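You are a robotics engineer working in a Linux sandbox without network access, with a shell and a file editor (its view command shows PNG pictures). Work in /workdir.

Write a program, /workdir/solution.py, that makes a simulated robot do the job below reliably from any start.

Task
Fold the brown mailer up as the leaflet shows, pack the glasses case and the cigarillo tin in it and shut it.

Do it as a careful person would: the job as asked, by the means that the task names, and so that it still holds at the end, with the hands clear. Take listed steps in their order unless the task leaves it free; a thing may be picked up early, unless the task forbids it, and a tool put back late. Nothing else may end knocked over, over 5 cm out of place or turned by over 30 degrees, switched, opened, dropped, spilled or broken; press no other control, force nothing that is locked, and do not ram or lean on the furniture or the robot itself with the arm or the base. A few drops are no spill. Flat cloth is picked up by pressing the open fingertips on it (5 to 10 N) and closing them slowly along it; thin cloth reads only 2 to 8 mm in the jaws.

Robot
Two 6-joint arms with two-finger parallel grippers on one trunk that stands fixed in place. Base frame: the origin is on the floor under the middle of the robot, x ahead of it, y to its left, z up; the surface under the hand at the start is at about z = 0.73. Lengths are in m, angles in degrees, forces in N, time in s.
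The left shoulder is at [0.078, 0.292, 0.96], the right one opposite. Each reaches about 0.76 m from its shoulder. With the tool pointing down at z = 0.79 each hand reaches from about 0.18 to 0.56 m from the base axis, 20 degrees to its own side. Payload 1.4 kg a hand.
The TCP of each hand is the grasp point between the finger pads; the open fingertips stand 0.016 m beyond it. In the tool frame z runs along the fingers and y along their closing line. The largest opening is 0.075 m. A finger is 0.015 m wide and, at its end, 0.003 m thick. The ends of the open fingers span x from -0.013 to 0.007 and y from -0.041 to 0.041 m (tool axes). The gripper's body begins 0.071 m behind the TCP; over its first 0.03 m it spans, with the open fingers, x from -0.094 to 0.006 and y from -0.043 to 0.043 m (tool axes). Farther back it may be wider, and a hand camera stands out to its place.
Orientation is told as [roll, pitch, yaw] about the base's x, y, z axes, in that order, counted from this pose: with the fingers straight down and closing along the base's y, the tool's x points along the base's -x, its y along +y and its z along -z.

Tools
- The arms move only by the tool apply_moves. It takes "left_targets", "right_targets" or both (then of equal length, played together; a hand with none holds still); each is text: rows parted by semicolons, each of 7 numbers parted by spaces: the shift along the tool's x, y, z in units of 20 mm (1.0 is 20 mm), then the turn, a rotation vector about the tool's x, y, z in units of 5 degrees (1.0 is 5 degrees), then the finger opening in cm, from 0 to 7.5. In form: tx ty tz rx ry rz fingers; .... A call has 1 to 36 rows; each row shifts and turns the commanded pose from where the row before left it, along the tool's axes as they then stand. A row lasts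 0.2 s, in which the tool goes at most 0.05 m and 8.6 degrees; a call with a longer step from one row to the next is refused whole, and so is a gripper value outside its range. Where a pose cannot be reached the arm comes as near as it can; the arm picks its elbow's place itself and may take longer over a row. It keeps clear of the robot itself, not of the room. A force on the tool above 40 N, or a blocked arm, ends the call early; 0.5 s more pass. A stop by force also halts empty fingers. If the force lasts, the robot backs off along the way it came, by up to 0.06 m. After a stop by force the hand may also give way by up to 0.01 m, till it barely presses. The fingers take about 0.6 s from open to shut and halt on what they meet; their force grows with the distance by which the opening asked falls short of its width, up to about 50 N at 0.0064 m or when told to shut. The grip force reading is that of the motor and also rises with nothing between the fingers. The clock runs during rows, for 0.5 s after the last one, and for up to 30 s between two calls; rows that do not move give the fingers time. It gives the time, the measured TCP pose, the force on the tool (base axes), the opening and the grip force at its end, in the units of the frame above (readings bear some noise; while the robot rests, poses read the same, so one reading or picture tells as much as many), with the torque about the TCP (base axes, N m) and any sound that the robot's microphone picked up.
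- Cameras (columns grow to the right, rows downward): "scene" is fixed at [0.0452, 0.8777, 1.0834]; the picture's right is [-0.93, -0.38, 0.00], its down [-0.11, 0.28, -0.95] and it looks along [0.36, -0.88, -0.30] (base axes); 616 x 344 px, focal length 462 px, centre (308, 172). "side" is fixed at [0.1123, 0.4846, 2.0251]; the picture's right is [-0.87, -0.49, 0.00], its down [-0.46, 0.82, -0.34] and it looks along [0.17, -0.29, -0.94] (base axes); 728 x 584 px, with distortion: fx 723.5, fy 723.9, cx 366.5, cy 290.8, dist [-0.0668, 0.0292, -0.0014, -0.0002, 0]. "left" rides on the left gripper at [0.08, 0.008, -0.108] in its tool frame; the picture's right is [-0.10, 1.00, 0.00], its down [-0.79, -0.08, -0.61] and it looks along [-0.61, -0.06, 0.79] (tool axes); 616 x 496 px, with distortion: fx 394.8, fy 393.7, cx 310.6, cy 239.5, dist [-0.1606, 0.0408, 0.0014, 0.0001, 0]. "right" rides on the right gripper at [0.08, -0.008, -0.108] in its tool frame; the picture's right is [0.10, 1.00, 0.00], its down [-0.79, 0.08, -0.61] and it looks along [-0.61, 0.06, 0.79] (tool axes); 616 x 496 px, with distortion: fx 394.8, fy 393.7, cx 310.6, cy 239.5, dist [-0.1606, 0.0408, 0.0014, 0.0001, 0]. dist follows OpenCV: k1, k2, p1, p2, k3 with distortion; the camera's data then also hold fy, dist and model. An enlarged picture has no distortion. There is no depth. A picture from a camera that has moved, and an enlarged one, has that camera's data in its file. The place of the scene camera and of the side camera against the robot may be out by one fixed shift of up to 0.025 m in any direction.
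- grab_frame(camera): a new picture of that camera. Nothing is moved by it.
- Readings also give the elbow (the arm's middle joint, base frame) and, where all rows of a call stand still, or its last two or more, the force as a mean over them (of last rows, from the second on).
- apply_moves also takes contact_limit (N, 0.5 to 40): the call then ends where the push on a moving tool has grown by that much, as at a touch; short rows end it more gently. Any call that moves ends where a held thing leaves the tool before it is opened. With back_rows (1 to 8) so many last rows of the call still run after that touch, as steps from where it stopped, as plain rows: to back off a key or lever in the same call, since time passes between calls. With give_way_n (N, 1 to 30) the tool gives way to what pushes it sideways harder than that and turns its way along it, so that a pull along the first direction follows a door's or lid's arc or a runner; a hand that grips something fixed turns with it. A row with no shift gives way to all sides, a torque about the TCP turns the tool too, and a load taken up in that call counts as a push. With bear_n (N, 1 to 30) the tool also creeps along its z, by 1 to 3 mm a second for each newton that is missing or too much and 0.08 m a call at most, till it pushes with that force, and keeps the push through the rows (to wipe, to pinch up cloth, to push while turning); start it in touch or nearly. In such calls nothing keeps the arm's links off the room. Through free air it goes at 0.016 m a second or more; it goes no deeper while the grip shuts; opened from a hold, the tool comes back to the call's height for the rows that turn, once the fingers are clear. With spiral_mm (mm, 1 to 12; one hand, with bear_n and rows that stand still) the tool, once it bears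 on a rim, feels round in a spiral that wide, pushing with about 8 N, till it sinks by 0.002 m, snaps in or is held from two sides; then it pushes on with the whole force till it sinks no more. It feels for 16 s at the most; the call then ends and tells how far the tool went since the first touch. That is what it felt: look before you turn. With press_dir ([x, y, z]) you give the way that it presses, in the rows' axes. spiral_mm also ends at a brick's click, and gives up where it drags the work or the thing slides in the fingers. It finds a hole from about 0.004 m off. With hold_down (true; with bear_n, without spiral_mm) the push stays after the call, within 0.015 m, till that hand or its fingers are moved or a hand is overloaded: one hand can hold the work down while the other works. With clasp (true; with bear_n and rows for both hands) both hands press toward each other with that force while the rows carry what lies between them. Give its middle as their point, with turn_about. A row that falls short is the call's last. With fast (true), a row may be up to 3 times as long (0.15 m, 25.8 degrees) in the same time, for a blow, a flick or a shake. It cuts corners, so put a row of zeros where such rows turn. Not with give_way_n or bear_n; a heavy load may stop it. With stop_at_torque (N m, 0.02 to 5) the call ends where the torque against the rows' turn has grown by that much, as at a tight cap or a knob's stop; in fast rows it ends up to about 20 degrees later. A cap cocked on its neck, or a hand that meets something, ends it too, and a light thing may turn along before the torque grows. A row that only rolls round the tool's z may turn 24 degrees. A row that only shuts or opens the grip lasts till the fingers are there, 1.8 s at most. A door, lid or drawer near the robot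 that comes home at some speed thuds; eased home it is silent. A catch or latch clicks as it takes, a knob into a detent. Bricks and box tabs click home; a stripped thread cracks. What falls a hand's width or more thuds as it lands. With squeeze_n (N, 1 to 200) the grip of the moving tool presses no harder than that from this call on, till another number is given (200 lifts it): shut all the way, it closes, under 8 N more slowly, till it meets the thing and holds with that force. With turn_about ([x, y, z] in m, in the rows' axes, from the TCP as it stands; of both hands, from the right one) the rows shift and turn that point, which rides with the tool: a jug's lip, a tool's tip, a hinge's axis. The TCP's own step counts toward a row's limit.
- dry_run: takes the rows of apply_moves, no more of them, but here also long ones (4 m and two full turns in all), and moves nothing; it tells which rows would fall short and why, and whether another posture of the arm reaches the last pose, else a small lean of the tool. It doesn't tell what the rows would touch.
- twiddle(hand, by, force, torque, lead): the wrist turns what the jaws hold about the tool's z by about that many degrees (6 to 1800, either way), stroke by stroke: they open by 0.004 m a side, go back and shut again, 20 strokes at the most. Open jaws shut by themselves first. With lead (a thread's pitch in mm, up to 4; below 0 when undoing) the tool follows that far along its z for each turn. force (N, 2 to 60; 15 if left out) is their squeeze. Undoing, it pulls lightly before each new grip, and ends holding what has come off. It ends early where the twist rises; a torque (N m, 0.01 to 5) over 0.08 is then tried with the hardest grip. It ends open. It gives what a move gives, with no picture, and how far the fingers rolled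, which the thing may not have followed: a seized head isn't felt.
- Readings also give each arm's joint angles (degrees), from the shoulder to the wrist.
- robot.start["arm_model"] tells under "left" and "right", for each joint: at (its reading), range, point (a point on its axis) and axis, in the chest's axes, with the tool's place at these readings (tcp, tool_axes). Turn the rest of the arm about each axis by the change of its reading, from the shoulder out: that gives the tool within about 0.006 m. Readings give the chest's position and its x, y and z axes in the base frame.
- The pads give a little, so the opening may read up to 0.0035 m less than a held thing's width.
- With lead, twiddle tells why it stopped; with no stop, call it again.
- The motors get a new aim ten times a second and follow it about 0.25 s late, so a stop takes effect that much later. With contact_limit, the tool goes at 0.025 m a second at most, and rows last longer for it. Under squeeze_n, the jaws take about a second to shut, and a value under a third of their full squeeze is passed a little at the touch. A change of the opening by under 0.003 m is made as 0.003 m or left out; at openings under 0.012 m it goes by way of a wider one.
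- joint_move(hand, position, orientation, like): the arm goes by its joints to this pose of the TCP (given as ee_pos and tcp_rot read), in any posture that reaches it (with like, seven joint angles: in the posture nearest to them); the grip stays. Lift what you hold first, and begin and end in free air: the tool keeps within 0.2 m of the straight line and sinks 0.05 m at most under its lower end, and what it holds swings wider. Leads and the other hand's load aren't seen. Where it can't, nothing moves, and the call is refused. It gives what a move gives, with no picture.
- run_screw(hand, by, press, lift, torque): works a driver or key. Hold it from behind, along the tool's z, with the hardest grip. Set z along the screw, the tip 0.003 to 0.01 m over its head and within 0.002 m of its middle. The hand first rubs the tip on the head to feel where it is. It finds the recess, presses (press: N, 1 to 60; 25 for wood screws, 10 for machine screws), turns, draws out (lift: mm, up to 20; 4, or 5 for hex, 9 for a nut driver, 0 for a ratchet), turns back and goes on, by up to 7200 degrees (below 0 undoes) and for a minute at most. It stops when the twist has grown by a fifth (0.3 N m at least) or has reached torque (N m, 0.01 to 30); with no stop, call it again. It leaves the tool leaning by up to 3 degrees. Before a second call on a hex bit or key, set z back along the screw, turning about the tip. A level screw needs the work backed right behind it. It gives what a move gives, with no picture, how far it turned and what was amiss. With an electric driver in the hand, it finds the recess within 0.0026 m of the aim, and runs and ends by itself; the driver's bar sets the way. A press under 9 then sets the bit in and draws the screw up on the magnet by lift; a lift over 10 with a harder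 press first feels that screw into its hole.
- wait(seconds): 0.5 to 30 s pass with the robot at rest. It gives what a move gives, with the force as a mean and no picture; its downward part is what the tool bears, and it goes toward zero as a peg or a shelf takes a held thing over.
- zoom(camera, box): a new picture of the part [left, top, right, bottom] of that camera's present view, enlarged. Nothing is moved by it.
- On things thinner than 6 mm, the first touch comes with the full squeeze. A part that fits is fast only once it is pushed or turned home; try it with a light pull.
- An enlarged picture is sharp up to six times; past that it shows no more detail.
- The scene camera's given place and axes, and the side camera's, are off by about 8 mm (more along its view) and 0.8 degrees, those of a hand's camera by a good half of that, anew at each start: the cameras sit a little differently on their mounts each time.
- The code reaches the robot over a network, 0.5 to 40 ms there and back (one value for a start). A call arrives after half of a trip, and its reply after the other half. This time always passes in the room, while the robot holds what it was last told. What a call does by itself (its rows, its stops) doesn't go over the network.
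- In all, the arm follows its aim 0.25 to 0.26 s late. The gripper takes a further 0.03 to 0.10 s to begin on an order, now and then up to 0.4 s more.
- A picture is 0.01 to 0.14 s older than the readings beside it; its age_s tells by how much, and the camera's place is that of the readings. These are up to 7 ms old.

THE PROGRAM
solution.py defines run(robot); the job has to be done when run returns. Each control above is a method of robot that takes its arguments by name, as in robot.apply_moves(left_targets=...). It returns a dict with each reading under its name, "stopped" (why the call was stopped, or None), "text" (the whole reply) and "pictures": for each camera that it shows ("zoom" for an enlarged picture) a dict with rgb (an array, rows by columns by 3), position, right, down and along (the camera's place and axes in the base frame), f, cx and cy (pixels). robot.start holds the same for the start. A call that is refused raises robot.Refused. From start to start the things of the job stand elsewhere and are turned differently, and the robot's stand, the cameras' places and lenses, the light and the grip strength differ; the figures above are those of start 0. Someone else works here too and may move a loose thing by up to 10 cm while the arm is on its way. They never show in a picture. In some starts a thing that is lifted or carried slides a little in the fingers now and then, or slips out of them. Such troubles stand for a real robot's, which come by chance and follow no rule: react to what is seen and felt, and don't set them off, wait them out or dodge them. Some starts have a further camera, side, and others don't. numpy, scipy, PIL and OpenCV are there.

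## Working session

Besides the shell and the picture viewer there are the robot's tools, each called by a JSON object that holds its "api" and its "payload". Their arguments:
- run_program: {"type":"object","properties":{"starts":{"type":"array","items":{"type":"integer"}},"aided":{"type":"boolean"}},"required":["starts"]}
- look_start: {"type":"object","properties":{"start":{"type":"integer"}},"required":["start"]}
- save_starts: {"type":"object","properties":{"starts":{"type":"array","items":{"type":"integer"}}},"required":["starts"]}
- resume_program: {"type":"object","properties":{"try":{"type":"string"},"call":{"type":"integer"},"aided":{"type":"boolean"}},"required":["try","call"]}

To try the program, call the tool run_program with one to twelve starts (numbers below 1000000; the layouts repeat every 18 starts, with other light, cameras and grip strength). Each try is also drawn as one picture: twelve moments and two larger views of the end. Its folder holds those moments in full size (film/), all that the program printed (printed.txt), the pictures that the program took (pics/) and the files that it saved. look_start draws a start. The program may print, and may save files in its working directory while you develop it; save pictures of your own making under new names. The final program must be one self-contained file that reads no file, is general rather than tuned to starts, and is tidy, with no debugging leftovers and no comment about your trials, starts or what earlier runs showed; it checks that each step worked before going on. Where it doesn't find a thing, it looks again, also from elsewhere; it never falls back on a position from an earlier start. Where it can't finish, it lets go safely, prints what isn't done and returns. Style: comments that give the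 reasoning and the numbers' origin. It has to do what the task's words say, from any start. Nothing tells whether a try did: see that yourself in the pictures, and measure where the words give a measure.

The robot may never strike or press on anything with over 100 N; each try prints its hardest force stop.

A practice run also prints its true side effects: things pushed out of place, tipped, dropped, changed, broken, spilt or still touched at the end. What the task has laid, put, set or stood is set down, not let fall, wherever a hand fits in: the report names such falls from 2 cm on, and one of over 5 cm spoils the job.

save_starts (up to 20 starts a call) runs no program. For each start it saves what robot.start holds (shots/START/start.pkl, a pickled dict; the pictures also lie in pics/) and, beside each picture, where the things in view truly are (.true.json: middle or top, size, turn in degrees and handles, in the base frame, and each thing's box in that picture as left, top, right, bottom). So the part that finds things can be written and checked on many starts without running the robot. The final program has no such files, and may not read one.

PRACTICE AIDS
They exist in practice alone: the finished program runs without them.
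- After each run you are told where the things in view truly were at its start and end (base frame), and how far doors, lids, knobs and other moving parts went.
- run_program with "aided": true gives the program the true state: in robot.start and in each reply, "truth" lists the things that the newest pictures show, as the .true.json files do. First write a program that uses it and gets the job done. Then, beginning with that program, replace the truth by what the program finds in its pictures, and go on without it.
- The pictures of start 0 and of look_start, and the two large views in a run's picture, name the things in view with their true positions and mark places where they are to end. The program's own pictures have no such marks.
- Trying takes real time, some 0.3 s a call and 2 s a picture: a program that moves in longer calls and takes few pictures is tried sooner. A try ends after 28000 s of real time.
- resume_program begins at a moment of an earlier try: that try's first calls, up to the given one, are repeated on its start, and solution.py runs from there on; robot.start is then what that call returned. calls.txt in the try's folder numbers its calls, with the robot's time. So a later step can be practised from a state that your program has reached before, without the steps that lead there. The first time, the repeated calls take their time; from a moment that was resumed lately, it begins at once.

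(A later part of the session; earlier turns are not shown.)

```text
truly, at the end (base frame, m): brown mailer middle [0.37, 0.175, 0.731], turned -85.0 degrees; glasses case middle [0.382, 0.175, 0.743], turned -83.0 degrees; brown mailer inside top [0.374, 0.176, 0.733], turned -85.0 degrees; cigarillo tin middle [0.383, 0.176, 0.763], turned -84.0 degrees; brown mailer left wall top middle [0.361, 0.27, 0.8], turned to 89.8 degrees (shut 90.0, open 0.0); brown mailer left front ear middle [0.328, 0.267, 0.764], turned to 89.5 degrees (shut 90.0, open 0.0); brown mailer left outer wall middle [0.361, 0.273, 0.766], turned to 89.6 degrees (shut 90.0, open 0.0); brown mailer left inner wall middle [0.362, 0.266, 0.766], turned to 89.6 degrees (shut 90.0, open 0.0); brown mailer left lid wing middle [0.364, 0.259, 0.772], turned to 97.7 degrees (shut 90.0, open 0.0); grey parts board middle [0.474, -0.2, 0.734], turned -106.0 degrees; brown mailer lid middle [0.371, 0.175, 0.797], turned to 91.4 degrees (shut 90.0, open 0.0); brown mailer front wall middle [0.311, 0.17, 0.765], turned to 89.4 degrees (shut 90.0, open 0.0); brown mailer tuck flap middle [0.314, 0.17, 0.764], turned to 88.2 degrees (shut 90.0, open 0.0); brown mailer back wall middle [0.428, 0.181, 0.766], turned to 90.8 degrees (shut 90.0, open 0.0); brown mailer right wall top middle [0.379, 0.081, 0.8], turned to 90.3 degrees (shut 90.0, open 0.0); brown mailer right lid wing middle [0.379, 0.092, 0.772], turned to 97.5 degrees (shut 90.0, open 0.0)
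truly, parts that move: brown mailer back wall turns from 90 (shut) to 0 (open) degrees: -0 at the start, -0 to 91.5 on the way, 90.8 at the end; brown mailer right inner wall turns from 90 (shut) to 0 (open) degrees: 0 at the start, -0.9 to 110.1 on the way, 89.1 at the end; brown mailer front wall turns from 90 (shut) to 0 (open) degrees: 0 at the start, 0 to 149.4 on the way, 89.4 at the end; brown mailer right outer wall turns from 90 (shut) to 0 (open) degrees: -0 at the start, -0 to 90.4 on the way, 89.6 at the end; brown mailer right wall top turns from 90 (shut) to 0 (open) degrees: 0 at the start, 0 to 100.5 on the way, 90.3 at the end; brown mailer right back ear turns from 90 (shut) to 0 (open) degrees: 0 at the start, 0 to 159.8 on the way, 89.5 at the end; brown mailer right front ear turns from 90 (shut) to 0 (open) degrees: -0 at the start, -37.6 to 152.6 on the way, 89.5 at the end; brown mailer left outer wall turns from 90 (shut) to 0 (open) degrees: -0 at the start, -0 to 89.9 on the way, 89.6 at the end
END 761 s

start 173: the program ran to its end; ended at 867 s after 538 calls; force stops 1, the hardest at 40 N; side effects: none; picture: runs/069_start173/film.png
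truly, at the start (base frame, m): brown mailer middle [0.306, 0.027, 0.731], turned -104.0 degrees; glasses case middle [0.404, -0.417, 0.748], turned -29.0 degrees; brown mailer inside top [0.31, 0.026, 0.733], turned -104.0 degrees; cigarillo tin middle [0.446, -0.34, 0.747], turned -29.0 degrees; brown mailer front wall middle [0.216, 0.049, 0.731], turned to 0.0 degrees (shut 90.0, open 0.0); brown mailer right outer wall middle [0.275, -0.102, 0.731], turned to -0.0 degrees (shut 90.0, open 0.0); brown mailer back wall middle [0.397, 0.005, 0.731], turned to -0.0 degrees (shut 90.0, open 0.0); brown mailer right front ear middle [0.189, -0.069, 0.731], turned to -0.0 degrees (shut 90.0, open 0.0); brown mailer right back ear middle [0.367, -0.113, 0.731], turned to 0.0 degrees (shut 90.0, open 0.0); brown mailer right wall top middle [0.266, -0.138, 0.731], turned to 0.0 degrees (shut 90.0, open 0.0); brown mailer left outer wall middle [0.338, 0.156, 0.731], turned to -0.0 degrees (shut 90.0, open 0.0); brown mailer left front ear middle [0.246, 0.166, 0.731], turned to -0.0 degrees (shut 90.0, open 0.0); brown mailer right inner wall middle [0.258, -0.174, 0.731], turned to 0.0 degrees (shut 90.0, open 0.0); brown mailer left back ear middle [0.424, 0.123, 0.731], turned to 0.0 degrees (shut 90.0, open 0.0); brown mailer left wall top middle [0.347, 0.192, 0.731], turned to 0.0 degrees (shut 90.0, open 0.0); brown mailer lid middle [0.486, -0.017, 0.731], turned to -0.0 degrees (shut 90.0, open 0.0)
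truly, at the end (base frame, m): brown mailer middle [0.376, 0.18, 0.731], turned -92.0 degrees; glasses case middle [0.382, 0.183, 0.743], turned 89.0 degrees; brown mailer inside top [0.38, 0.18, 0.733], turned -92.0 degrees; cigarillo tin middle [0.379, 0.19, 0.763], turned 89.0 degrees; brown mailer left wall top middle [0.379, 0.275, 0.8], turned to 88.5 degrees (shut 90.0, open 0.0); brown mailer left front ear middle [0.346, 0.276, 0.764], turned to 89.5 degrees (shut 90.0, open 0.0); brown mailer left outer wall middle [0.379, 0.279, 0.766], turned to 89.6 degrees (shut 90.0, open 0.0); brown mailer left inner wall middle [0.379, 0.271, 0.766], turned to 90.8 degrees (shut 90.0, open 0.0); brown mailer left lid wing middle [0.38, 0.263, 0.772], turned to 98.1 degrees (shut 90.0, open 0.0); brown mailer left back ear middle [0.411, 0.274, 0.764], turned to 89.5 degrees (shut 90.0, open 0.0); grey parts board middle [0.424, -0.38, 0.734], turned -29.0 degrees; brown mailer lid middle [0.377, 0.18, 0.797], turned to 91.3 degrees (shut 90.0, open 0.0); brown mailer front wall middle [0.317, 0.182, 0.765], turned to 89.4 degrees (shut 90.0, open 0.0); brown mailer tuck flap middle [0.32, 0.182, 0.764], turned to 88.3 degrees (shut 90.0, open 0.0); brown mailer back wall middle [0.435, 0.178, 0.766], turned to 91.0 degrees (shut 90.0, open 0.0); brown mailer right wall top middle [0.374, 0.085, 0.8], turned to 89.3 degrees (shut 90.0, open 0.0)
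truly, parts that move: brown mailer front wall turns from 90 (shut) to 0 (open) degrees: 0 at the start, 0 to 145.5 on the way, 89.4 at the end; brown mailer right outer wall turns from 90 (shut) to 0 (open) degrees: -0 at the start, -0 to 90.4 on the way, 89.6 at the end; brown mailer back wall turns from 90 (shut) to 0 (open) degrees: -0 at the start, -0 to 91 on the way, 91 at the end; brown mailer right front ear turns from 90 (shut) to 0 (open) degrees: -0 at the start, -24.8 to 152.9 on the way, 89.5 at the end; brown mailer right back ear turns from 90 (shut) to 0 (open) degrees: 0 at the start, 0 to 154.4 on the way, 89.5 at the end; brown mailer right wall top turns from 90 (shut) to 0 (open) degrees: 0 at the start, 0 to 93.9 on the way, 89.3 at the end; brown mailer left outer wall turns from 90 (shut) to 0 (open) degrees: -0 at the start, -0 to 90.3 on the way, 89.6 at the end; brown mailer left front ear turns from 90 (shut) to 0 (open) degrees: -0 at the start, -20.5 to 152.3 on the way, 89.5 at the end
196.2 #128 TROUBLE stopped in row 17 (right hand): the force on the tool passed its limit at 40 N (the readin
END 867 s

start 175: the program ran to its end; ended at 739 s after 471 calls; force stops 0; side effects: none; picture: runs/069_start175/film.png
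truly, at the start (base frame, m): brown mailer middle [0.368, 0.252, 0.731], turned -46.0 degrees; glasses case middle [0.464, -0.255, 0.748], turned 45.0 degrees; brown mailer inside top [0.37, 0.255, 0.733], turned -46.0 degrees; cigarillo tin middle [0.402, -0.193, 0.747], turned 45.0 degrees; brown mailer front wall middle [0.301, 0.187, 0.731], turned to 0.0 degrees (shut 90.0, open 0.0); brown mailer left front ear middle [0.217, 0.275, 0.731], turned to -0.0 degrees (shut 90.0, open 0.0); brown mailer left outer wall middle [0.275, 0.347, 0.731], turned to -0.0 degrees (shut 90.0, open 0.0); brown mailer back wall middle [0.434, 0.317, 0.731], turned to -0.0 degrees (shut 90.0, open 0.0); brown mailer right front ear middle [0.387, 0.101, 0.731], turned to -0.0 degrees (shut 90.0, open 0.0); brown mailer right outer wall middle [0.46, 0.157, 0.731], turned to -0.0 degrees (shut 90.0, open 0.0); brown mailer left wall top middle [0.249, 0.373, 0.731], turned to 0.0 degrees (shut 90.0, open 0.0); brown mailer left back ear middle [0.348, 0.403, 0.731], turned to 0.0 degrees (shut 90.0, open 0.0); brown mailer right wall top middle [0.486, 0.13, 0.731], turned to 0.0 degrees (shut 90.0, open 0.0); brown mailer left inner wall middle [0.223, 0.4, 0.731], turned to 0.0 degrees (shut 90.0, open 0.0); brown mailer right back ear middle [0.518, 0.229, 0.731], turned to 0.0 degrees (shut 90.0, open 0.0); grey parts board middle [0.434, -0.225, 0.734], turned 45.0 degrees
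truly, at the end (base frame, m): brown mailer middle [0.378, 0.167, 0.731], turned -90.0 degrees; glasses case middle [0.382, 0.171, 0.743], turned 92.0 degrees; brown mailer inside top [0.382, 0.167, 0.733], turned -90.0 degrees; cigarillo tin middle [0.381, 0.171, 0.763], turned 91.0 degrees; brown mailer left wall top middle [0.377, 0.262, 0.8], turned to 89.1 degrees (shut 90.0, open 0.0); brown mailer left front ear middle [0.344, 0.262, 0.764], turned to 89.5 degrees (shut 90.0, open 0.0); brown mailer left outer wall middle [0.377, 0.266, 0.766], turned to 89.6 degrees (shut 90.0, open 0.0); brown mailer left inner wall middle [0.377, 0.259, 0.766], turned to 90.3 degrees (shut 90.0, open 0.0); brown mailer left lid wing middle [0.379, 0.251, 0.772], turned to 97.6 degrees (shut 90.0, open 0.0); grey parts board middle [0.434, -0.225, 0.734], turned 45.0 degrees; brown mailer left back ear middle [0.409, 0.263, 0.764], turned to 89.5 degrees (shut 90.0, open 0.0); brown mailer lid middle [0.378, 0.167, 0.797], turned to 91.5 degrees (shut 90.0, open 0.0); brown mailer front wall middle [0.318, 0.167, 0.765], turned to 89.4 degrees (shut 90.0, open 0.0); brown mailer tuck flap middle [0.322, 0.167, 0.764], turned to 88.1 degrees (shut 90.0, open 0.0); brown mailer back wall middle [0.436, 0.168, 0.766], turned to 90.8 degrees (shut 90.0, open 0.0); brown mailer right wall top middle [0.378, 0.072, 0.8], turned to 83.6 degrees (shut 90.0, open 0.0)
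truly, parts that move: brown mailer front wall turns from 90 (shut) to 0 (open) degrees: 0 at the start, 0 to 145.6 on the way, 89.4 at the end; brown mailer left front ear turns from 90 (shut) to 0 (open) degrees: -0 at the start, -19.6 to 153 on the way, 89.5 at the end; brown mailer left outer wall turns from 90 (shut) to 0 (open) degrees: -0 at the start, -0 to 90 on the way, 89.6 at the end; brown mailer back wall turns from 90 (shut) to 0 (open) degrees: -0 at the start, -0.3 to 91.8 on the way, 90.8 at the end; brown mailer right front ear turns from 90 (shut) to 0 (open) degrees: -0 at the start, -25.3 to 152.9 on the way, 89.5 at the end; brown mailer right outer wall turns from 90 (shut) to 0 (open) degrees: -0 at the start, -0.1 to 90.4 on the way, 89.6 at the end; brown mailer left wall top turns from 90 (shut) to 0 (open) degrees: 0 at the start, 0 to 98.6 on the way, 89.1 at the end; brown mailer left back ear turns from 90 (shut) to 0 (open) degrees: 0 at the start, 0 to 153.4 on the way, 89.5 at the end
END 739 s

start 177: the program ran to its end; ended at 792 s after 490 calls; force stops 0; side effects: none; picture: runs/069_start177/film.png
truly, at the start (base frame, m): brown mailer middle [0.382, 0.171, 0.731], turned -53.0 degrees; glasses case middle [0.514, -0.192, 0.748], turned 47.0 degrees; brown mailer inside top [0.385, 0.174, 0.733], turned -53.0 degrees; cigarillo tin middle [0.449, -0.133, 0.747], turned 47.0 degrees; brown mailer back wall middle [0.456, 0.228, 0.731], turned to -0.0 degrees (shut 90.0, open 0.0); brown mailer left back ear middle [0.381, 0.323, 0.731], turned to 0.0 degrees (shut 90.0, open 0.0); brown mailer left outer wall middle [0.301, 0.276, 0.731], turned to -0.0 degrees (shut 90.0, open 0.0); brown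 mailer left wall top middle [0.278, 0.306, 0.731], turned to -0.0 degrees (shut 90.0, open 0.0); brown mailer front wall middle [0.308, 0.115, 0.731], turned to 0.0 degrees (shut 90.0, open 0.0); brown mailer lid middle [0.528, 0.283, 0.731], turned to -0.0 degrees (shut 90.0, open 0.0); brown mailer left front ear middle [0.235, 0.212, 0.731], turned to -0.0 degrees (shut 90.0, open 0.0); brown mailer left lid wing middle [0.46, 0.372, 0.731], turned to 0.0 degrees (shut 90.0, open 0.0); brown mailer left inner wall middle [0.256, 0.335, 0.731], turned to 0.0 degrees (shut 90.0, open 0.0); brown mailer right back ear middle [0.528, 0.13, 0.731], turned to 0.0 degrees (shut 90.0, open 0.0); brown mailer right outer wall middle [0.462, 0.066, 0.731], turned to -0.0 degrees (shut 90.0, open 0.0); brown mailer right lid wing middle [0.597, 0.194, 0.731], turned to 0.0 degrees (shut 90.0, open 0.0)
truly, at the end (base frame, m): brown mailer middle [0.382, 0.165, 0.731], turned -87.0 degrees; glasses case middle [0.39, 0.172, 0.743], turned 94.0 degrees; brown mailer inside top [0.386, 0.165, 0.733], turned -87.0 degrees; cigarillo tin middle [0.39, 0.169, 0.763], turned 94.0 degrees; brown mailer left wall top middle [0.377, 0.26, 0.8], turned to 88.9 degrees (shut 90.0, open 0.0); brown mailer left front ear middle [0.344, 0.258, 0.764], turned to 89.5 degrees (shut 90.0, open 0.0); brown mailer left outer wall middle [0.377, 0.263, 0.766], turned to 89.6 degrees (shut 90.0, open 0.0); brown mailer left inner wall middle [0.377, 0.256, 0.766], turned to 90.5 degrees (shut 90.0, open 0.0); brown mailer left lid wing middle [0.379, 0.248, 0.772], turned to 97.7 degrees (shut 90.0, open 0.0); brown mailer left back ear middle [0.409, 0.261, 0.764], turned to 89.5 degrees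 (shut 90.0, open 0.0); grey parts board middle [0.482, -0.163, 0.734], turned 47.0 degrees; brown mailer lid middle [0.383, 0.165, 0.797], turned to 91.5 degrees (shut 90.0, open 0.0); brown mailer front wall middle [0.323, 0.162, 0.765], turned to 89.4 degrees (shut 90.0, open 0.0); brown mailer tuck flap middle [0.326, 0.162, 0.764], turned to 88.1 degrees (shut 90.0, open 0.0); brown mailer back wall middle [0.44, 0.168, 0.766], turned to 90.8 degrees (shut 90.0, open 0.0); brown mailer right wall top middle [0.387, 0.07, 0.8], turned to 84.6 degrees (shut 90.0, open 0.0)
truly, parts that move: brown mailer back wall turns from 90 (shut) to 0 (open) degrees: -0 at the start, -0 to 90.8 on the way, 90.8 at the end; brown mailer left back ear turns from 90 (shut) to 0 (open) degrees: 0 at the start, 0 to 152.6 on the way, 89.5 at the end; brown mailer left outer wall turns from 90 (shut) to 0 (open) degrees: -0 at the start, -0 to 89.9 on the way, 89.6 at the end; brown mailer left wall top turns from 90 (shut) to 0 (open) degrees: -0 at the start, -0 to 98.1 on the way, 88.9 at the end; brown mailer front wall turns from 90 (shut) to 0 (open) degrees: 0 at the start, 0 to 147.3 on the way, 89.4 at the end; brown mailer lid turns from 90 (shut) to 0 (open) degrees: -0 at the start, -2.2 to 91.5 on the way, 91.5 at the end; brown mailer left front ear turns from 90 (shut) to 0 (open) degrees: -0 at the start, -24.2 to 152.2 on the way, 89.5 at the end; brown mailer left lid wing turns from 90 (shut) to 0 (open) degrees: 0 at the start, 0 to 172 on the way, 97.7 at the end
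END 792 s

start 178: the program ran to its end; ended at 864 s after 550 calls; force stops 0; side effects: none; picture: runs/069_start178/film.png
truly, at the start (base frame, m): brown mailer middle [0.479, 0.155, 0.731], turned -79.0 degrees; glasses case middle [0.584, -0.177, 0.748], turned 116.0 degrees; brown mailer inside top [0.483, 0.156, 0.733], turned -79.0 degrees; cigarillo tin middle [0.505, -0.216, 0.747], turned 116.0 degrees; brown mailer left inner wall middle [0.439, 0.358, 0.731], turned to 0.0 degrees (shut 90.0, open 0.0); brown mailer left wall top middle [0.446, 0.322, 0.731], turned to 0.0 degrees (shut 90.0, open 0.0); brown mailer left front ear middle [0.366, 0.256, 0.731], turned to -0.0 degrees (shut 90.0, open 0.0); brown mailer left outer wall middle [0.453, 0.285, 0.731], turned to -0.0 degrees (shut 90.0, open 0.0); brown mailer left back ear middle [0.546, 0.292, 0.731], turned to 0.0 degrees (shut 90.0, open 0.0); grey parts board middle [0.545, -0.197, 0.734], turned 116.0 degrees; brown mailer left lid wing middle [0.639, 0.301, 0.731], turned to 0.0 degrees (shut 90.0, open 0.0)
truly, at the end (base frame, m): brown mailer middle [0.393, 0.166, 0.731], turned -87.0 degrees; glasses case middle [0.402, 0.174, 0.743], turned -85.0 degrees; brown mailer inside top [0.397, 0.166, 0.733], turned -87.0 degrees; cigarillo tin middle [0.403, 0.166, 0.763], turned 93.0 degrees; brown mailer left wall top middle [0.388, 0.261, 0.8], turned to 82.6 degrees (shut 90.0, open 0.0); brown mailer left front ear middle [0.355, 0.259, 0.764], turned to 89.5 degrees (shut 90.0, open 0.0); brown mailer left outer wall middle [0.387, 0.264, 0.766], turned to 89.6 degrees (shut 90.0, open 0.0); brown mailer left inner wall middle [0.388, 0.257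, 0.767], turned to 96.8 degrees (shut 90.0, open 0.0); brown mailer left lid wing middle [0.389, 0.249, 0.772], turned to 98.0 degrees (shut 90.0, open 0.0); brown mailer left back ear middle [0.42, 0.263, 0.764], turned to 89.5 degrees (shut 90.0, open 0.0); brown mailer lid middle [0.394, 0.166, 0.797], turned to 91.3 degrees (shut 90.0, open 0.0); brown mailer front wall middle [0.334, 0.162, 0.765], turned to 89.3 degrees (shut 90.0, open 0.0); brown mailer tuck flap middle [0.337, 0.162, 0.764], turned to 88.3 degrees (shut 90.0, open 0.0); grey parts board middle [0.545, -0.197, 0.734], turned 116.0 degrees; brown mailer back wall middle [0.451, 0.169, 0.766], turned to 91.0 degrees (shut 90.0, open 0.0); brown mailer right wall top middle [0.399, 0.071, 0.8], turned to 90.0 degrees (shut 90.0, open 0.0)
truly, parts that move: brown mailer left inner wall turns from 90 (shut) to 0 (open) degrees: 0 at the start, 0 to 107 on the way, 96.8 at the end; brown mailer left wall top turns from 90 (shut) to 0 (open) degrees: 0 at the start, 0 to 98.7 on the way, 82.6 at the end; brown mailer left front ear turns from 90 (shut) to 0 (open) degrees: -0 at the start, -20.4 to 152.9 on the way, 89.5 at the end; brown mailer left outer wall turns from 90 (shut) to 0 (open) degrees: -0 at the start, -0 to 90 on the way, 89.6 at the end; brown mailer left back ear turns from 90 (shut) to 0 (open) degrees: 0 at the start, 0 to 154.5 on the way, 89.5 at the end; brown mailer left lid wing turns from 90 (shut) to 0 (open) degrees: 0 at the start, 0 to 172 on the way, 98 at the end; brown mailer right front ear turns from 90 (shut) to 0 (open) degrees: -0 at the start, -26 to 153.4 on the way, 89.5 at the end; brown mailer right inner wall turns from 90 (shut) to 0 (open) degrees: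 0 at the start, 0 to 103.6 on the way, 89.4 at the end
END 864 s

start 179: the program ran to its end; ended at 736 s after 464 calls; force stops 0; side effects: none; picture: runs/069_start179/film.png
truly, at the start (base frame, m): brown mailer middle [0.463, 0.17, 0.731], turned -124.0 degrees; glasses case middle [0.438, -0.151, 0.748], turned -149.0 degrees; brown mailer inside top [0.466, 0.168, 0.733], turned -124.0 degrees; cigarillo tin middle [0.483, -0.226, 0.747], turned -149.0 degrees; brown mailer right front ear middle [0.319, 0.12, 0.731], turned to -0.0 degrees (shut 90.0, open 0.0); brown mailer front wall middle [0.385, 0.221, 0.731], turned to 0.0 degrees (shut 90.0, open 0.0); brown mailer right outer wall middle [0.389, 0.06, 0.731], turned to -0.0 degrees (shut 90.0, open 0.0); grey parts board middle [0.46, -0.188, 0.734], turned -149.0 degrees; brown mailer right wall top middle [0.369, 0.029, 0.731], turned to 0.0 degrees (shut 90.0, open 0.0); brown mailer right inner wall middle [0.348, -0.002, 0.731], turned to 0.0 degrees (shut 90.0, open 0.0); brown mailer right back ear middle [0.472, 0.018, 0.731], turned to 0.0 degrees (shut 90.0, open 0.0); brown mailer back wall middle [0.54, 0.119, 0.731], turned to -0.0 degrees (shut 90.0, open 0.0); brown mailer left front ear middle [0.453, 0.322, 0.731], turned to -0.0 degrees (shut 90.0, open 0.0); brown mailer left outer wall middle [0.536, 0.281, 0.731], turned to -0.0 degrees (shut 90.0, open 0.0); brown mailer right lid wing middle [0.554, -0.026, 0.731], turned to 0.0 degrees (shut 90.0, open 0.0); brown mailer left wall top middle [0.557, 0.312, 0.731], turned to 0.0 degrees (shut 90.0, open 0.0)
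truly, at the end (base frame, m): brown mailer middle [0.385, 0.178, 0.731], turned -90.0 degrees; glasses case middle [0.391, 0.183, 0.743], turned -88.0 degrees; cigarillo tin middle [0.393, 0.175, 0.763], turned -89.0 degrees; brown mailer left wall top middle [0.384, 0.273, 0.8], turned to 87.7 degrees (shut 90.0, open 0.0); brown mailer left front ear middle [0.351, 0.273, 0.764], turned to 89.5 degrees (shut 90.0, open 0.0); brown mailer left outer wall middle [0.384, 0.276, 0.766], turned to 89.6 degrees (shut 90.0, open 0.0); brown mailer left inner wall middle [0.384, 0.269, 0.766], turned to 91.7 degrees (shut 90.0, open 0.0); brown mailer left lid wing middle [0.385, 0.261, 0.772], turned to 97.6 degrees (shut 90.0, open 0.0); brown mailer left back ear middle [0.416, 0.273, 0.764], turned to 89.5 degrees (shut 90.0, open 0.0); grey parts board middle [0.46, -0.188, 0.734], turned -149.0 degrees; brown mailer lid middle [0.385, 0.178, 0.797], turned to 91.3 degrees (shut 90.0, open 0.0); brown mailer front wall middle [0.325, 0.177, 0.765], turned to 89.3 degrees (shut 90.0, open 0.0); brown mailer tuck flap middle [0.328, 0.177, 0.764], turned to 88.3 degrees (shut 90.0, open 0.0); brown mailer back wall middle [0.443, 0.178, 0.766], turned to 91.0 degrees (shut 90.0, open 0.0); brown mailer right wall top middle [0.385, 0.082, 0.8], turned to 89.3 degrees (shut 90.0, open 0.0); brown mailer right lid wing middle [0.386, 0.094, 0.772], turned to 97.5 degrees (shut 90.0, open 0.0)
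truly, parts that move: brown mailer right front ear turns from 90 (shut) to 0 (open) degrees: -0 at the start, -41 to 153.3 on the way, 89.5 at the end; brown mailer front wall turns from 90 (shut) to 0 (open) degrees: 0 at the start, 0 to 150.2 on the way, 89.3 at the end; brown mailer right outer wall turns from 90 (shut) to 0 (open) degrees: -0 at the start, -0 to 90.4 on the way, 89.6 at the end; brown mailer right wall top turns from 90 (shut) to 0 (open) degrees: 0 at the start, 0 to 99 on the way, 89.3 at the end; brown mailer right inner wall turns from 90 (shut) to 0 (open) degrees: 0 at the start, 0 to 105.8 on the way, 90.1 at the end; brown mailer right back ear turns from 90 (shut) to 0 (open) degrees: 0 at the start, 0 to 156.9 on the way, 89.5 at the end; brown mailer back wall turns from 90 (shut) to 0 (open) degrees: -0 at the start, -0.7 to 91.6 on the way, 91 at the end; brown mailer left front ear turns from 90 (shut) to 0 (open) degrees: -0 at the start, -36.6 to 152.1 on the way, 89.5 at the end
END 736 s

start 183: the program ran to its end; ended at 746 s after 481 calls; force stops 0; side effects: none; picture: runs/069_start183/film.png
truly, at the start (base frame, m): brown mailer middle [0.435, 0.188, 0.731], turned -98.0 degrees; glasses case middle [0.507, -0.205, 0.748], turned 166.0 degrees; brown mailer inside top [0.439, 0.188, 0.733], turned -98.0 degrees; cigarillo tin middle [0.485, -0.29, 0.747], turned 166.0 degrees; brown mailer front wall middle [0.343, 0.202, 0.731], turned to 0.0 degrees (shut 90.0, open 0.0); brown mailer right front ear middle [0.326, 0.082, 0.731], turned to -0.0 degrees (shut 90.0, open 0.0); brown mailer right outer wall middle [0.415, 0.057, 0.731], turned to -0.0 degrees (shut 90.0, open 0.0); brown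 mailer right wall top middle [0.41, 0.02, 0.731], turned to 0.0 degrees (shut 90.0, open 0.0); brown mailer left front ear middle [0.362, 0.322, 0.731], turned to -0.0 degrees (shut 90.0, open 0.0); brown mailer back wall middle [0.527, 0.175, 0.731], turned to -0.0 degrees (shut 90.0, open 0.0); brown mailer left outer wall middle [0.454, 0.319, 0.731], turned to -0.0 degrees (shut 90.0, open 0.0); brown mailer right inner wall middle [0.405, -0.016, 0.731], turned to 0.0 degrees (shut 90.0, open 0.0); brown mailer right back ear middle [0.508, 0.055, 0.731], turned to 0.0 degrees (shut 90.0, open 0.0); brown mailer left wall top middle [0.46, 0.356, 0.731], turned to 0.0 degrees (shut 90.0, open 0.0); brown mailer left back ear middle [0.543, 0.295, 0.731], turned to 0.0 degrees (shut 90.0, open 0.0); brown mailer left inner wall middle [0.465, 0.393, 0.731], turned to 0.0 degrees (shut 90.0, open 0.0)
truly, at the end (base frame, m): brown mailer middle [0.383, 0.167, 0.731], turned -87.0 degrees; glasses case middle [0.389, 0.17, 0.743], turned -86.0 degrees; cigarillo tin middle [0.386, 0.168, 0.763], turned -87.0 degrees; brown mailer left wall top middle [0.378, 0.262, 0.8], turned to 85.9 degrees (shut 90.0, open 0.0); brown mailer left front ear middle [0.345, 0.261, 0.764], turned to 89.5 degrees (shut 90.0, open 0.0); brown mailer left outer wall middle [0.378, 0.266, 0.766], turned to 89.6 degrees (shut 90.0, open 0.0); brown mailer left inner wall middle [0.378, 0.259, 0.767], turned to 93.4 degrees (shut 90.0, open 0.0); brown mailer left lid wing middle [0.38, 0.251, 0.772], turned to 97.6 degrees (shut 90.0, open 0.0); brown mailer left back ear middle [0.41, 0.264, 0.764], turned to 89.5 degrees (shut 90.0, open 0.0); grey parts board middle [0.496, -0.247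, 0.734], turned 166.0 degrees; brown mailer lid middle [0.384, 0.167, 0.797], turned to 91.5 degrees (shut 90.0, open 0.0); brown mailer front wall middle [0.324, 0.164, 0.765], turned to 89.4 degrees (shut 90.0, open 0.0); brown mailer tuck flap middle [0.327, 0.164, 0.764], turned to 88.1 degrees (shut 90.0, open 0.0); brown mailer back wall middle [0.442, 0.171, 0.766], turned to 90.8 degrees (shut 90.0, open 0.0); brown mailer right wall top middle [0.389, 0.072, 0.8], turned to 88.4 degrees (shut 90.0, open 0.0); brown mailer right front ear middle [0.356, 0.071, 0.764], turned to 89.5 degrees (shut 90.0, open 0.0)
truly, parts that move: brown mailer front wall turns from 90 (shut) to 0 (open) degrees: 0 at the start, 0 to 145.8 on the way, 89.4 at the end; brown mailer right front ear turns from 90 (shut) to 0 (open) degrees: -0 at the start, -25.8 to 153.2 on the way, 89.5 at the end; brown mailer right outer wall turns from 90 (shut) to 0 (open) degrees: -0 at the start, -0 to 90.1 on the way, 89.6 at the end; brown mailer right wall top turns from 90 (shut) to 0 (open) degrees: 0 at the start, 0 to 93.9 on the way, 88.4 at the end; brown mailer left front ear turns from 90 (shut) to 0 (open) degrees: -0 at the start, -20.1 to 153 on the way, 89.5 at the end; brown mailer back wall turns from 90 (shut) to 0 (open) degrees: -0 at the start, -0.6 to 90.9 on the way, 90.8 at the end; brown mailer left outer wall turns from 90 (shut) to 0 (open) degrees: -0 at the start, -0 to 90 on the way, 89.6 at the end; brown mailer right inner wall turns from 90 (shut) to 0 (open) degrees: 0 at the start, -0.8 to 107.6 on the way, 91 at the end
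END 746 s
```

```bash
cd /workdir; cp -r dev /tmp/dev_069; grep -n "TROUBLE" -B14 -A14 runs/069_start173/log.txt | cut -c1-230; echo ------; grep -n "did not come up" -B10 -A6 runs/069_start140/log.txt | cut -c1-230
```

```text
82-170.4 #110 drag:1406 0.4s LOOK m0.86 box [ 0.8 -0.9 -0.2] bearL+5 
83-   hold right [28.  3.  6.] [ -0. -45.  90.]
84-176.4 #111 travel:1064 |  | r [27 2 36] e[-1 -1 0] g0 F[0 -4 1]
85-176.4 #114 hold:1301 0.4s LOOK m0.86 box [ 1.  -0.3 -0.2] bearL+5 
86-180.0 #115 hold:1310 |  box 335 255 -15 t0 | r [26 3 8] e[-2 0 2] g0 F[0 -4 20]
87-   option (58, 30, 7, 5)
88-184.7 #116 travel:1064 |  | l [-100 52 36] e[-2 -2 -1] g75 F[0 1 -2]
89-185.6 #117 raise_edge:1454 |  | l [-101 50 16] e[-4 -4 1] g75 F[0 0 0]
90-185.6 #120 raise_edge:1455 0.7s LOOK m0.85 box [ 1.5  4.6 -0.3] bearL+5 
91-187.1 #121 raise_edge:1457 |  | l [-94 58 14] e[3 4 -1] g75 F[0 -1 0]
92-189.6 #124 raise_edge:1459 |  | l [-94 57 10] e[3 3 3] g75 F[-1 1 7]
93-190.8 #125 raise_edge:1462 |  box 336 255 -15 t0 | l [-87 55 12] e[3 1 2] g75 F[-5 0 -2]
94-   STOP stopped in row 17 (right hand): the force on the tool passed its limit at 40 N (the readings are from after the stop); the commanded pose is now the m
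95-196.2 #128 raise_edge:1465 |  box 344 253 -21 t0 | l [-67 67 33] e[0 0 0] g75 F[-1 0 0] r [30 -6 6] e[0 0 0] g0 F[0 1 0]
96:196.2 #128 TROUBLE stopped in row 17 (right hand): the force on the tool passed its limit at 40 N (the readin
97-197.3 #129 let_go:1263 |  | l [-67 67 33] e[0 0 0] g75 F[0 -1 0]
98-199.0 #130 let_go:1271 |  | l [-74 85 99] e[0 0 -1] g75 F[0 0 -1]
99-200.3 #131 let_go:1263 |  | r [32 -6 8] e[2 1 2] g30 F[0 1 0]
100-202.3 #132 let_go:1271 |  box 344 252 -21 t0 | r [30 -36 95] e[0 -1 -5] g30 F[-1 0 -2]
101-202.3 #135 recover:2064 2.5s LOOK m0.93 box [ 0.9  1.7 -0.2] bearL+5 
102-   hold right [28.  3.  6.] [  0. -45.  90.]
103-207.6 #136 travel:1064 |  | r [28 -1 33] e[0 -3 -3] g0 F[-1 -4 1]
104-207.6 #139 hold:1301 0.4s LOOK m0.91 box [ 0.6  1.7 -0.1] bearL+5 
105-211.2 #140 hold:1310 |  box 344 253 -21 t0 | r [25 3 9] e[-3 1 3] g0 F[0 -4 21]
106-   option (33, 30, 7, 5)
107-213.8 #141 travel:1064 |  | l [-98 27 37] e[-1 -2 0] g75 F[-1 0 1]
108-214.8 #142 raise_edge:1454 |  | l [-100 24 16] e[-2 -4 1] g75 F[0 1 0]
109-214.8 #145 raise_edge:1455 0.3s LOOK m0.86 box [ 0.6  1.6 -0.2] bearL+4 
110-215.9 #146 raise_edge:1457 |  | l [-99 26 14] e[-2 -3 -1] g75 F[0 -1 0]
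------
114-   option (0, 15)
115-235.9 #152 travel:1064 |  | l [-4 208 33] e[1 0 -1] g75 F[-2 -2 1]
116-236.8 #153 raise_edge:1454 |  | l [-7 207 11] e[-2 -1 -2] g75 F[0 0 1]
117-236.8 #156 raise_edge:1455 0.4s LOOK m0.93 box [-0.9  1.9  0.4] bearR-3 
118-237.9 #157 raise_edge:1457 |  | l [-5 206 9] e[0 -2 -3] g75 F[0 0 0]
119-241.2 #161 raise_edge:1459 |  | l [-5 208 5] e[0 0 0] g75 F[0 0 7]
120-242.3 #162 raise_edge:1462 |  | l [-4 201 5] e[1 0 0] g75 F[1 4 5]
121-248.7 #163 raise_edge:1465 | innerL=-1 topL=1 | l [-10 138 67] e[-5 -18 -3] g75 F[2 1 -2] r [12 -31 3] e[-2 0 0] g0 F[-1 -4 21]
122-250.8 #164 raise_edge:1466 |  | l [-5 211 43] e[0 1 -2] g75 F[-3 -2 1] r [11 -31 3] e[-3 0 0] g0 F[0 -3 22]
123-250.8 #167 raise_edge:1467 1.1s LOOK m0.94 box [-0.8  2.2  0.5] bearR-3 
124:250.8 #167 TROUBLE the panel did not come up
125-253.1 #168 let_go:1263 |  | l [-2 211 44] e[3 1 -2] g75 F[-2 -1 1]
126-254.6 #169 let_go:1271 |  | l [-5 215 98] e[-1 0 -2] g75 F[0 -1 0]
127-256.9 #170 let_go:1263 |  | r [12 -18 11] e[-2 14 7] g30 F[1 -1 6]
128-258.9 #171 let_go:1271 |  | r [3 -45 96] e[-4 0 -4] g30 F[0 0 -1]
129-258.9 #174 recover:2064 3.4s LOOK m0.96 box [-0.6  1.   0.5] bearR-3 
130-   hold right [ 14. -30.   4.] [20. -9. -3.]
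```

```bash
cd /workdir/dev && sed -n 1,215p steps.py
```

```text
# ---------------------------------------------------------------- the steps

# How a side wall stands after a failed roll (sprung back, down but not clicked, or not raised at all, with its hook bent more
# or less), and the lid once the hand has left it.
WALL_STATES = {h: [{'outer' + n: a, 'top' + n: b, 'inner' + n: c} for a, b, c in ((52, 52, 62), (90, 70, 110), (20, 70, 5), (35, 45, 5))]
               for h, n in LETTER.items()}
LID_STATES = [{'lid': 91, 'flap': 88}, {'lid': 55, 'flap': 57}]


class Job(Bench):
    """A crease keeps about 0.56 of the angle to which it was bent and held, so 90 degrees take some 155."""

    def edge_lift(self, P, R):
        """Way points that lift a flat panel by friction, one open finger's pad pressed against its cut edge: near, bite, lift, off."""
        c, e, L = P.hinge, P.e, P.length
        need = MOMENT * P.width / L
        # Friction (0.5) must carry the lift with some to spare. A side panel gets less, or its other creases would buckle.
        press, full, top = (min(1 + 3.7 * need, 14), 25, 50) if len(P.names) == 1 else (5, 0, 70)
        press *= 1 + 0.1 * min(self.slips, 2)

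        def at(r, z, force=(0, 0, 0)):
            return self.way(c + e * r + UP * z, R, 7.5, force, np.sign(R[:, 1] @ e))

        lift = []
        for deg in range(5, top + 1, 5):
            r, t = rise(e, deg)
            lift.append(at(L * r @ e, L * r[2], t * need * min(1, deg / 20) - r * press * min(1, 1 - (deg - full) / 150)))
        bite = [at(L + 7, 0, -3 * UP), at(L, 0, -4.5 * e - 1.5 * UP), at(L, 0, -press * e)]
        return [at(L + 7, 30), at(L + 7, 8)], bite, lift, [at(L * r @ e + 10, L * r[2] + 2), at(L + 9, L * 0.6)]

    def raise_edge(self, h, P, R):
        """Leaves the panel standing some 17 degrees high, enough to get a finger behind it."""
        near = self.edge_lift(P, R)[0]
        self.travel(h, near[0])
        self.move({h: near[1:]}, 0.012)
        self.look()
        near, bite, lift, off = self.edge_lift(P, R)
        self.move({h: near[1:]})
        self.settle(h)
        self.move({h: bite[:1]}, 0.004)
        high = np.clip(self.arm[h].short()[2], -0.002, 0.005)  # the fingertip has felt where the table is
        bite, lift = [[w._replace(p=w.p + UP * high) for w in ways] for ways in (bite, lift)]
        self.move({h: bite[1:2]}, 0.003)
        if self.arm[h].short() @ self.world.frame()[0] @ P.e < -0.015:
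            raise Halt('the finger has missed the edge')
        self.work(h, bite[2:] + lift, 0.005)
        self.work(h, off, 0.01)
        self.look(3, **{P.names[0]: 18})
        if self.angle(*P.names) < 8:
            self.slips += 1
            raise Halt('the panel did not come up')
        self.slips, holder = 0, self.arm[OTHER[h]]
        if np.linalg.norm(holder.short()[:2]) > 0.012:  # jolted out of place, it would be in the panel's way
            self.move({OTHER[h]: [slack(holder.aim), slack(holder.aim, 0.012), slack(holder.aim), holder.aim]}, 0.005)

    def push(self, hinge, e, length, deg, need, R, grip, drop=12, press=2.2):
        """The outer finger's pad against the back of a panel that stands at deg, overlapping its edge by drop mm.

        While the panel is low, the finger also presses toward the crease so as not to slip off."""
        r, t = rise(e, deg)
        across = np.cross(e, UP)
        down = unit(R[:, 2] - across * (R[:, 2] @ across))
        tip = r * length + down * min(drop, length * r[2] - 4) if down @ t < 0 else r * (length - drop)
        force = need * (t - r * np.interp(deg, (20, 45, 90), (press, 0.6 * press, 0)))
        return self.way(hinge + UP * 1.5 + tip - t * 1.5, R, grip, force, np.sign(R[:, 1] @ e))

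    def push_over(self, h, P, R, ways, step, rest):
        """Gets behind the panel, raising it first if it lies flat, and pushes it along ways(), which starts from its angle."""
        lies_flat = self.angle(*P.names) < 10
        if lies_flat:
            self.raise_edge(h, P, R)
        path = ways()
        first = self.nudged(path[0], P.e * 10)
        if lies_flat:
            self.move({h: [self.arm[h].aim._replace(grip=first.grip)]})  # wide open, the jaws would come too near the trunk
            self.move({h: [slack(first, 0.02)]}, 0.015)
        else:
            self.travel(h, slack(first, 0.02))
        self.move({h: [first]}, 0.007)  # slowly: this ends 4 mm above the table
        self.work(h, path, step, rest)
        return path

    def crease_flat(self, h, panel, attitude, options, top, spots, enough=0.015, **also):
        """Folds a panel of the flat blank over to top degrees. An option is (place, lean along the crease, tilt, opening)."""
        name = panel(options[0]).names[0]

        def over(o, start):
            P = panel(o)
            need = MOMENT * P.width / (P.length - 8)
            # The front wall's flat ears land on the side panels at the end and have to bend too.
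            last, press = (2.6, 1.6) if name == 'front' else (1, 2)
            return [self.push(P.hinge, P.e, P.length, deg, need * np.interp(deg, (start, start + 18, 130, 150), (0.3, 1, 1, last)),
                              attitude(o, o[2]), o[3], press=press) for deg in np.linspace(start, top, 24)]

        def plan(o):
            near, bite, lift, _ = self.edge_lift(panel(o), attitude(o, 7))
            return [near[1], bite[2], lift[-1]] + few(over(o, 20))

        o = self.pair(h, options, plan, spots, [n for n in ('bearL', 'bearR') if n != name], enough, **{name: top})
        self.push_over(h, panel(o), attitude(o, 7), lambda: over(o, self.angle(name)), 0.007, 20 if name == 'front' else 12)
        back = [slack(w) for w in over(o, 0.6 * top - 15)[::-4]]
        self.work(h, back + [slack(back[-1], 0.04)], 0.015)
        self.look(3, **{name: 86}, **also)
        if self.angle(name) > 100:  # it has caught on the holding hand
            self.lift_off(OTHER[h], 0.09)
            self.look(3, 10, **{name: 86})

    def back_ear(self, h):
        s = SIDE[h]
        self.crease_flat(h, lambda o: Flap(['bear' + LETTER[h]], np.array([o[0], s * 95, 0]), s * V, 54.3, 62),
                         lambda o, tilt: lean(0, o[1], -s * tilt), list(product([88], (0, 12, 24, 36), (10, 25, 40), [3])),
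                         150, [(30, -s * 20), (30, -s * 50), (10, -s * 50)])

    def front_wall(self, h):
        """The hand pushes as nearly in line with the holding one as room allows, or it would turn the blank."""
        s = SIDE[h]
        self.crease_flat(h, lambda o: Flap(['front'], np.array([-59, s * o[0], 0]), -U, 68, 190),
                         lambda o, tilt: turn(V, -tilt) @ lean(s * 90, 0, -s * o[1]),
                         [(v, roll, 7, 5) for v in (26, 33, 40, 48, 58) for roll in (24, 30)],
                         157, [(28, 0)], 0.005, fearL=-16, fearR=-16)

    def on_panel(self, name, uv, along, edge, grip, force=(0, 0, 0), tip=None, **folds):
        """The jaws astride a panel, folded as given: fingertips at uv, fingers along and straight edge facing these ways of the blank."""
        R, t = self.panel(name, **folds)
        z = unit(along)
        x = unit(edge - z * (z @ edge))
        return self.way(R @ [*uv, 0] + t, R @ np.column_stack([x, np.cross(z, x), z]), grip, force, tip=tip)

    def front_ear(self, h):
        """Grips the ear of the standing front wall and turns it in.

        An option is (slant, how far the hand is turned at first, further slant that it takes on to reach the end)."""
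        s, name = SIDE[h], 'fear' + LETTER[h]

        def at(o, deg, grip=0, wall=91, lag=0):  # a little inward: any pull outward would undo the front wall's crease
            slant = o[0] + np.interp(deg - lag - ear, (7, 45), (0, o[2]))
            return self.on_panel(name, (-99, s * 132), turn(UP, s * slant) @ U, -s * V, grip, **{'front': wall, name: deg})

        def astride(o, deg, wall, spare=0, push=0):
            """The hand is turned to o[1] already; its nearer pad lies spare mm from the end of the ear, which stands at deg."""
            w, behind = at(o, o[1], 0, wall, o[1] - deg), np.radians(o[1] - deg)
            pad = 54 * np.sin(behind) + 1.5 + spare  # from where the jaws will shut
            grip = min(7.5, 4 + (o[1] - ear) * 0.07, pad / 5 if push else 7.5)
            off = w.R[:, 1] * np.sign(w.R[:, 1] @ (at(o, o[1] - 10, 0, wall, o[1] - 10 - deg).p - w.p))
            shift = w.R[:, 0] * max(0, 48 - 54 * np.cos(behind)) + off * (pad - grip * 5) - UP * 10
            return Way(w.p + shift / 1000, w.R, grip, np.r_[-off * push, np.cross(w.R @ TIP, -off * push) * 0.5])

        def open_round(o):
            return astride(o, ear, self.angle('front'), np.interp(o[1] - ear, (0, 35), (18, 7)))

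        def drawn(o):
            return [astride(o, deg, 91, 0, 2.5) for deg in np.arange(o[1] - 26, ear - 4, -7)[::-1]]

        ear = self.angle(name)
        options = [(slant, ear + ahead, more) for more in (0, 7, 13) for ahead in (0, 20, 35, 50, 62, 72) for slant in (0, -15, 15)]
        o = self.pair(h, options, lambda o: [open_round(o)] + drawn(o)[::-3] + [at(o, deg) for deg in (max(o[1], 20), 90, 120, 153)],
                      [(30, -s * 20), (30, -s * 50), (10, -s * 50)], **{name: 153})
        self.travel(h, slack(open_round(o), 0.05))
        self.look()
        ear = self.angle(name)
        ways = [open_round(o)] + drawn(o)
        self.move({h: ways[:1]})
        self.move({h: ways[1:] + [at(o, o[1], ways[-1].grip), at(o, o[1])]}, 0.01, rest=2, squeeze_n=20)
        self.gripped(h, 0.003, 0.015)  # the ear may still lie slantwise in the jaws
        self.move({h: [at(o, deg) for deg in np.arange(153, o[1], -8)[::-1]]}, deg=8.3, rest=12)
        self.move({h: [at(o, deg) for deg in range(140, 89, -10)] + [at(o, 90, 2)]}, rest=1)
        self.lift_off(h, 0.05)
        self.look(3, **{name: 85})

    def inner_hinge(self, h, u, outer, hook):
        """Where the inner wall turns, with the hook's bend shared alike by the two creases of the top strip."""
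        e = SIDE[h] * V
        return U * u + e * 98.2 + rise(e, outer)[0] * 68.1 + rise(e, outer + hook / 2)[0] * 6.7

    def side_up(self, h, outer, hook):
        """Creases a side: the outer wall up to one angle, then the hook (top strip and inner wall) over to the other."""
        s, n = SIDE[h], LETTER[h]
        P = Flap(['top' + n, 'inner' + n], np.array([-5, s * 170, 0]), s * V, 68.3, 112)

        def path(o):
            now = self.angle('outer' + n), max(self.angle(*P.names), 18)
            keys = [now, (5, 45), (0.3 * outer, 55), (0.55 * outer, 55), (0.83 * outer, 55), (outer, 65), (outer, 90), (outer, hook)]
            return [self.push(self.inner_hinge(h, -5, A, K), s * V, 65.3, A + K, 1.8, lean(0, o[0], -s * o[1]),
                              np.interp(A + K, (20, 60), (4.5, 3)), 15, 1.5) for A, K in via(np.maximum(keys, now), 29)]

        def plan(o):
            near, bite, lift, _ = self.edge_lift(P, lean(0, o[0], -s * 7))
            return [near[1], bite[2], lift[-1]] + few(path(o))

        o = self.pair(h, list(product((0, 12, 24, 36), (15, 30))), plan, [(10, -s * 30), (10, -s * 55), (-12, -s * 20), (-12, -s * 45)])
        ways = self.push_over(h, P, lean(0, o[0], -s * 7), lambda: path(o), 0.01, 8)
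        self.work(h, [slack(w, 0.003) for w in ways[:12:-3]] + [slack(ways[13], 0.05)], 0.015)
        self.world.expect(3, **{'inner' + n: 8})
        self.look(3, **{'outer' + n: 0.54 * outer, 'top' + n: 0.43 * hook})

    def back_wall(self, h, upright):
        """Swings the back wall up by its ear, as far as the hand can pitch in one stroke. Once it is upright, the hand keeps it there."""
        s, g, start = SIDE[h], OTHER[h], self.angle('back')

        def stroke(pitch):
            end = min(94, start + 48 - pitch)
            return [self.on_ear(h, deg, 48 - end + deg, 0, -UP * np.interp(deg, (55, 90), (0, 6))) for deg in np.linspace(start, end, 9)], end

        pitches = [p for p in (-20, -12, -4, 4, 12, 20) if p > min(start - 56, 19)]
        if self.anchor and self.holding(g):
            # The higher the lid is off the table, the nearer the mailer can come to where the last steps need it.
            final = FINAL_PLACE + U * np.clip(self.laid[0] - FINAL_PLACE[0], 0, 0.01)
            self.place, now = self.laid + (final - self.laid) * np.interp(start, (3, 17), (0, 1)), self.world.pose
            there = [p for p in pitches if self.sweep(h, [self.carried(w, now, self.place) for w in few(stroke(p)[0], 3)]).spare > -0.002]
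            pitch = self.best(h, there or pitches, lambda p: few(stroke(p)[0], 3), enough=0.003)
        else:
            pitch = self.pair(h, pitches, lambda p: few(stroke(p)[0], 3), [(-10, -s * 10), (10, -s * 20), (-20, -s * 30)], back=90)
            self.anchor, self.laid = (g, self.arm[g].aim), self.place
```

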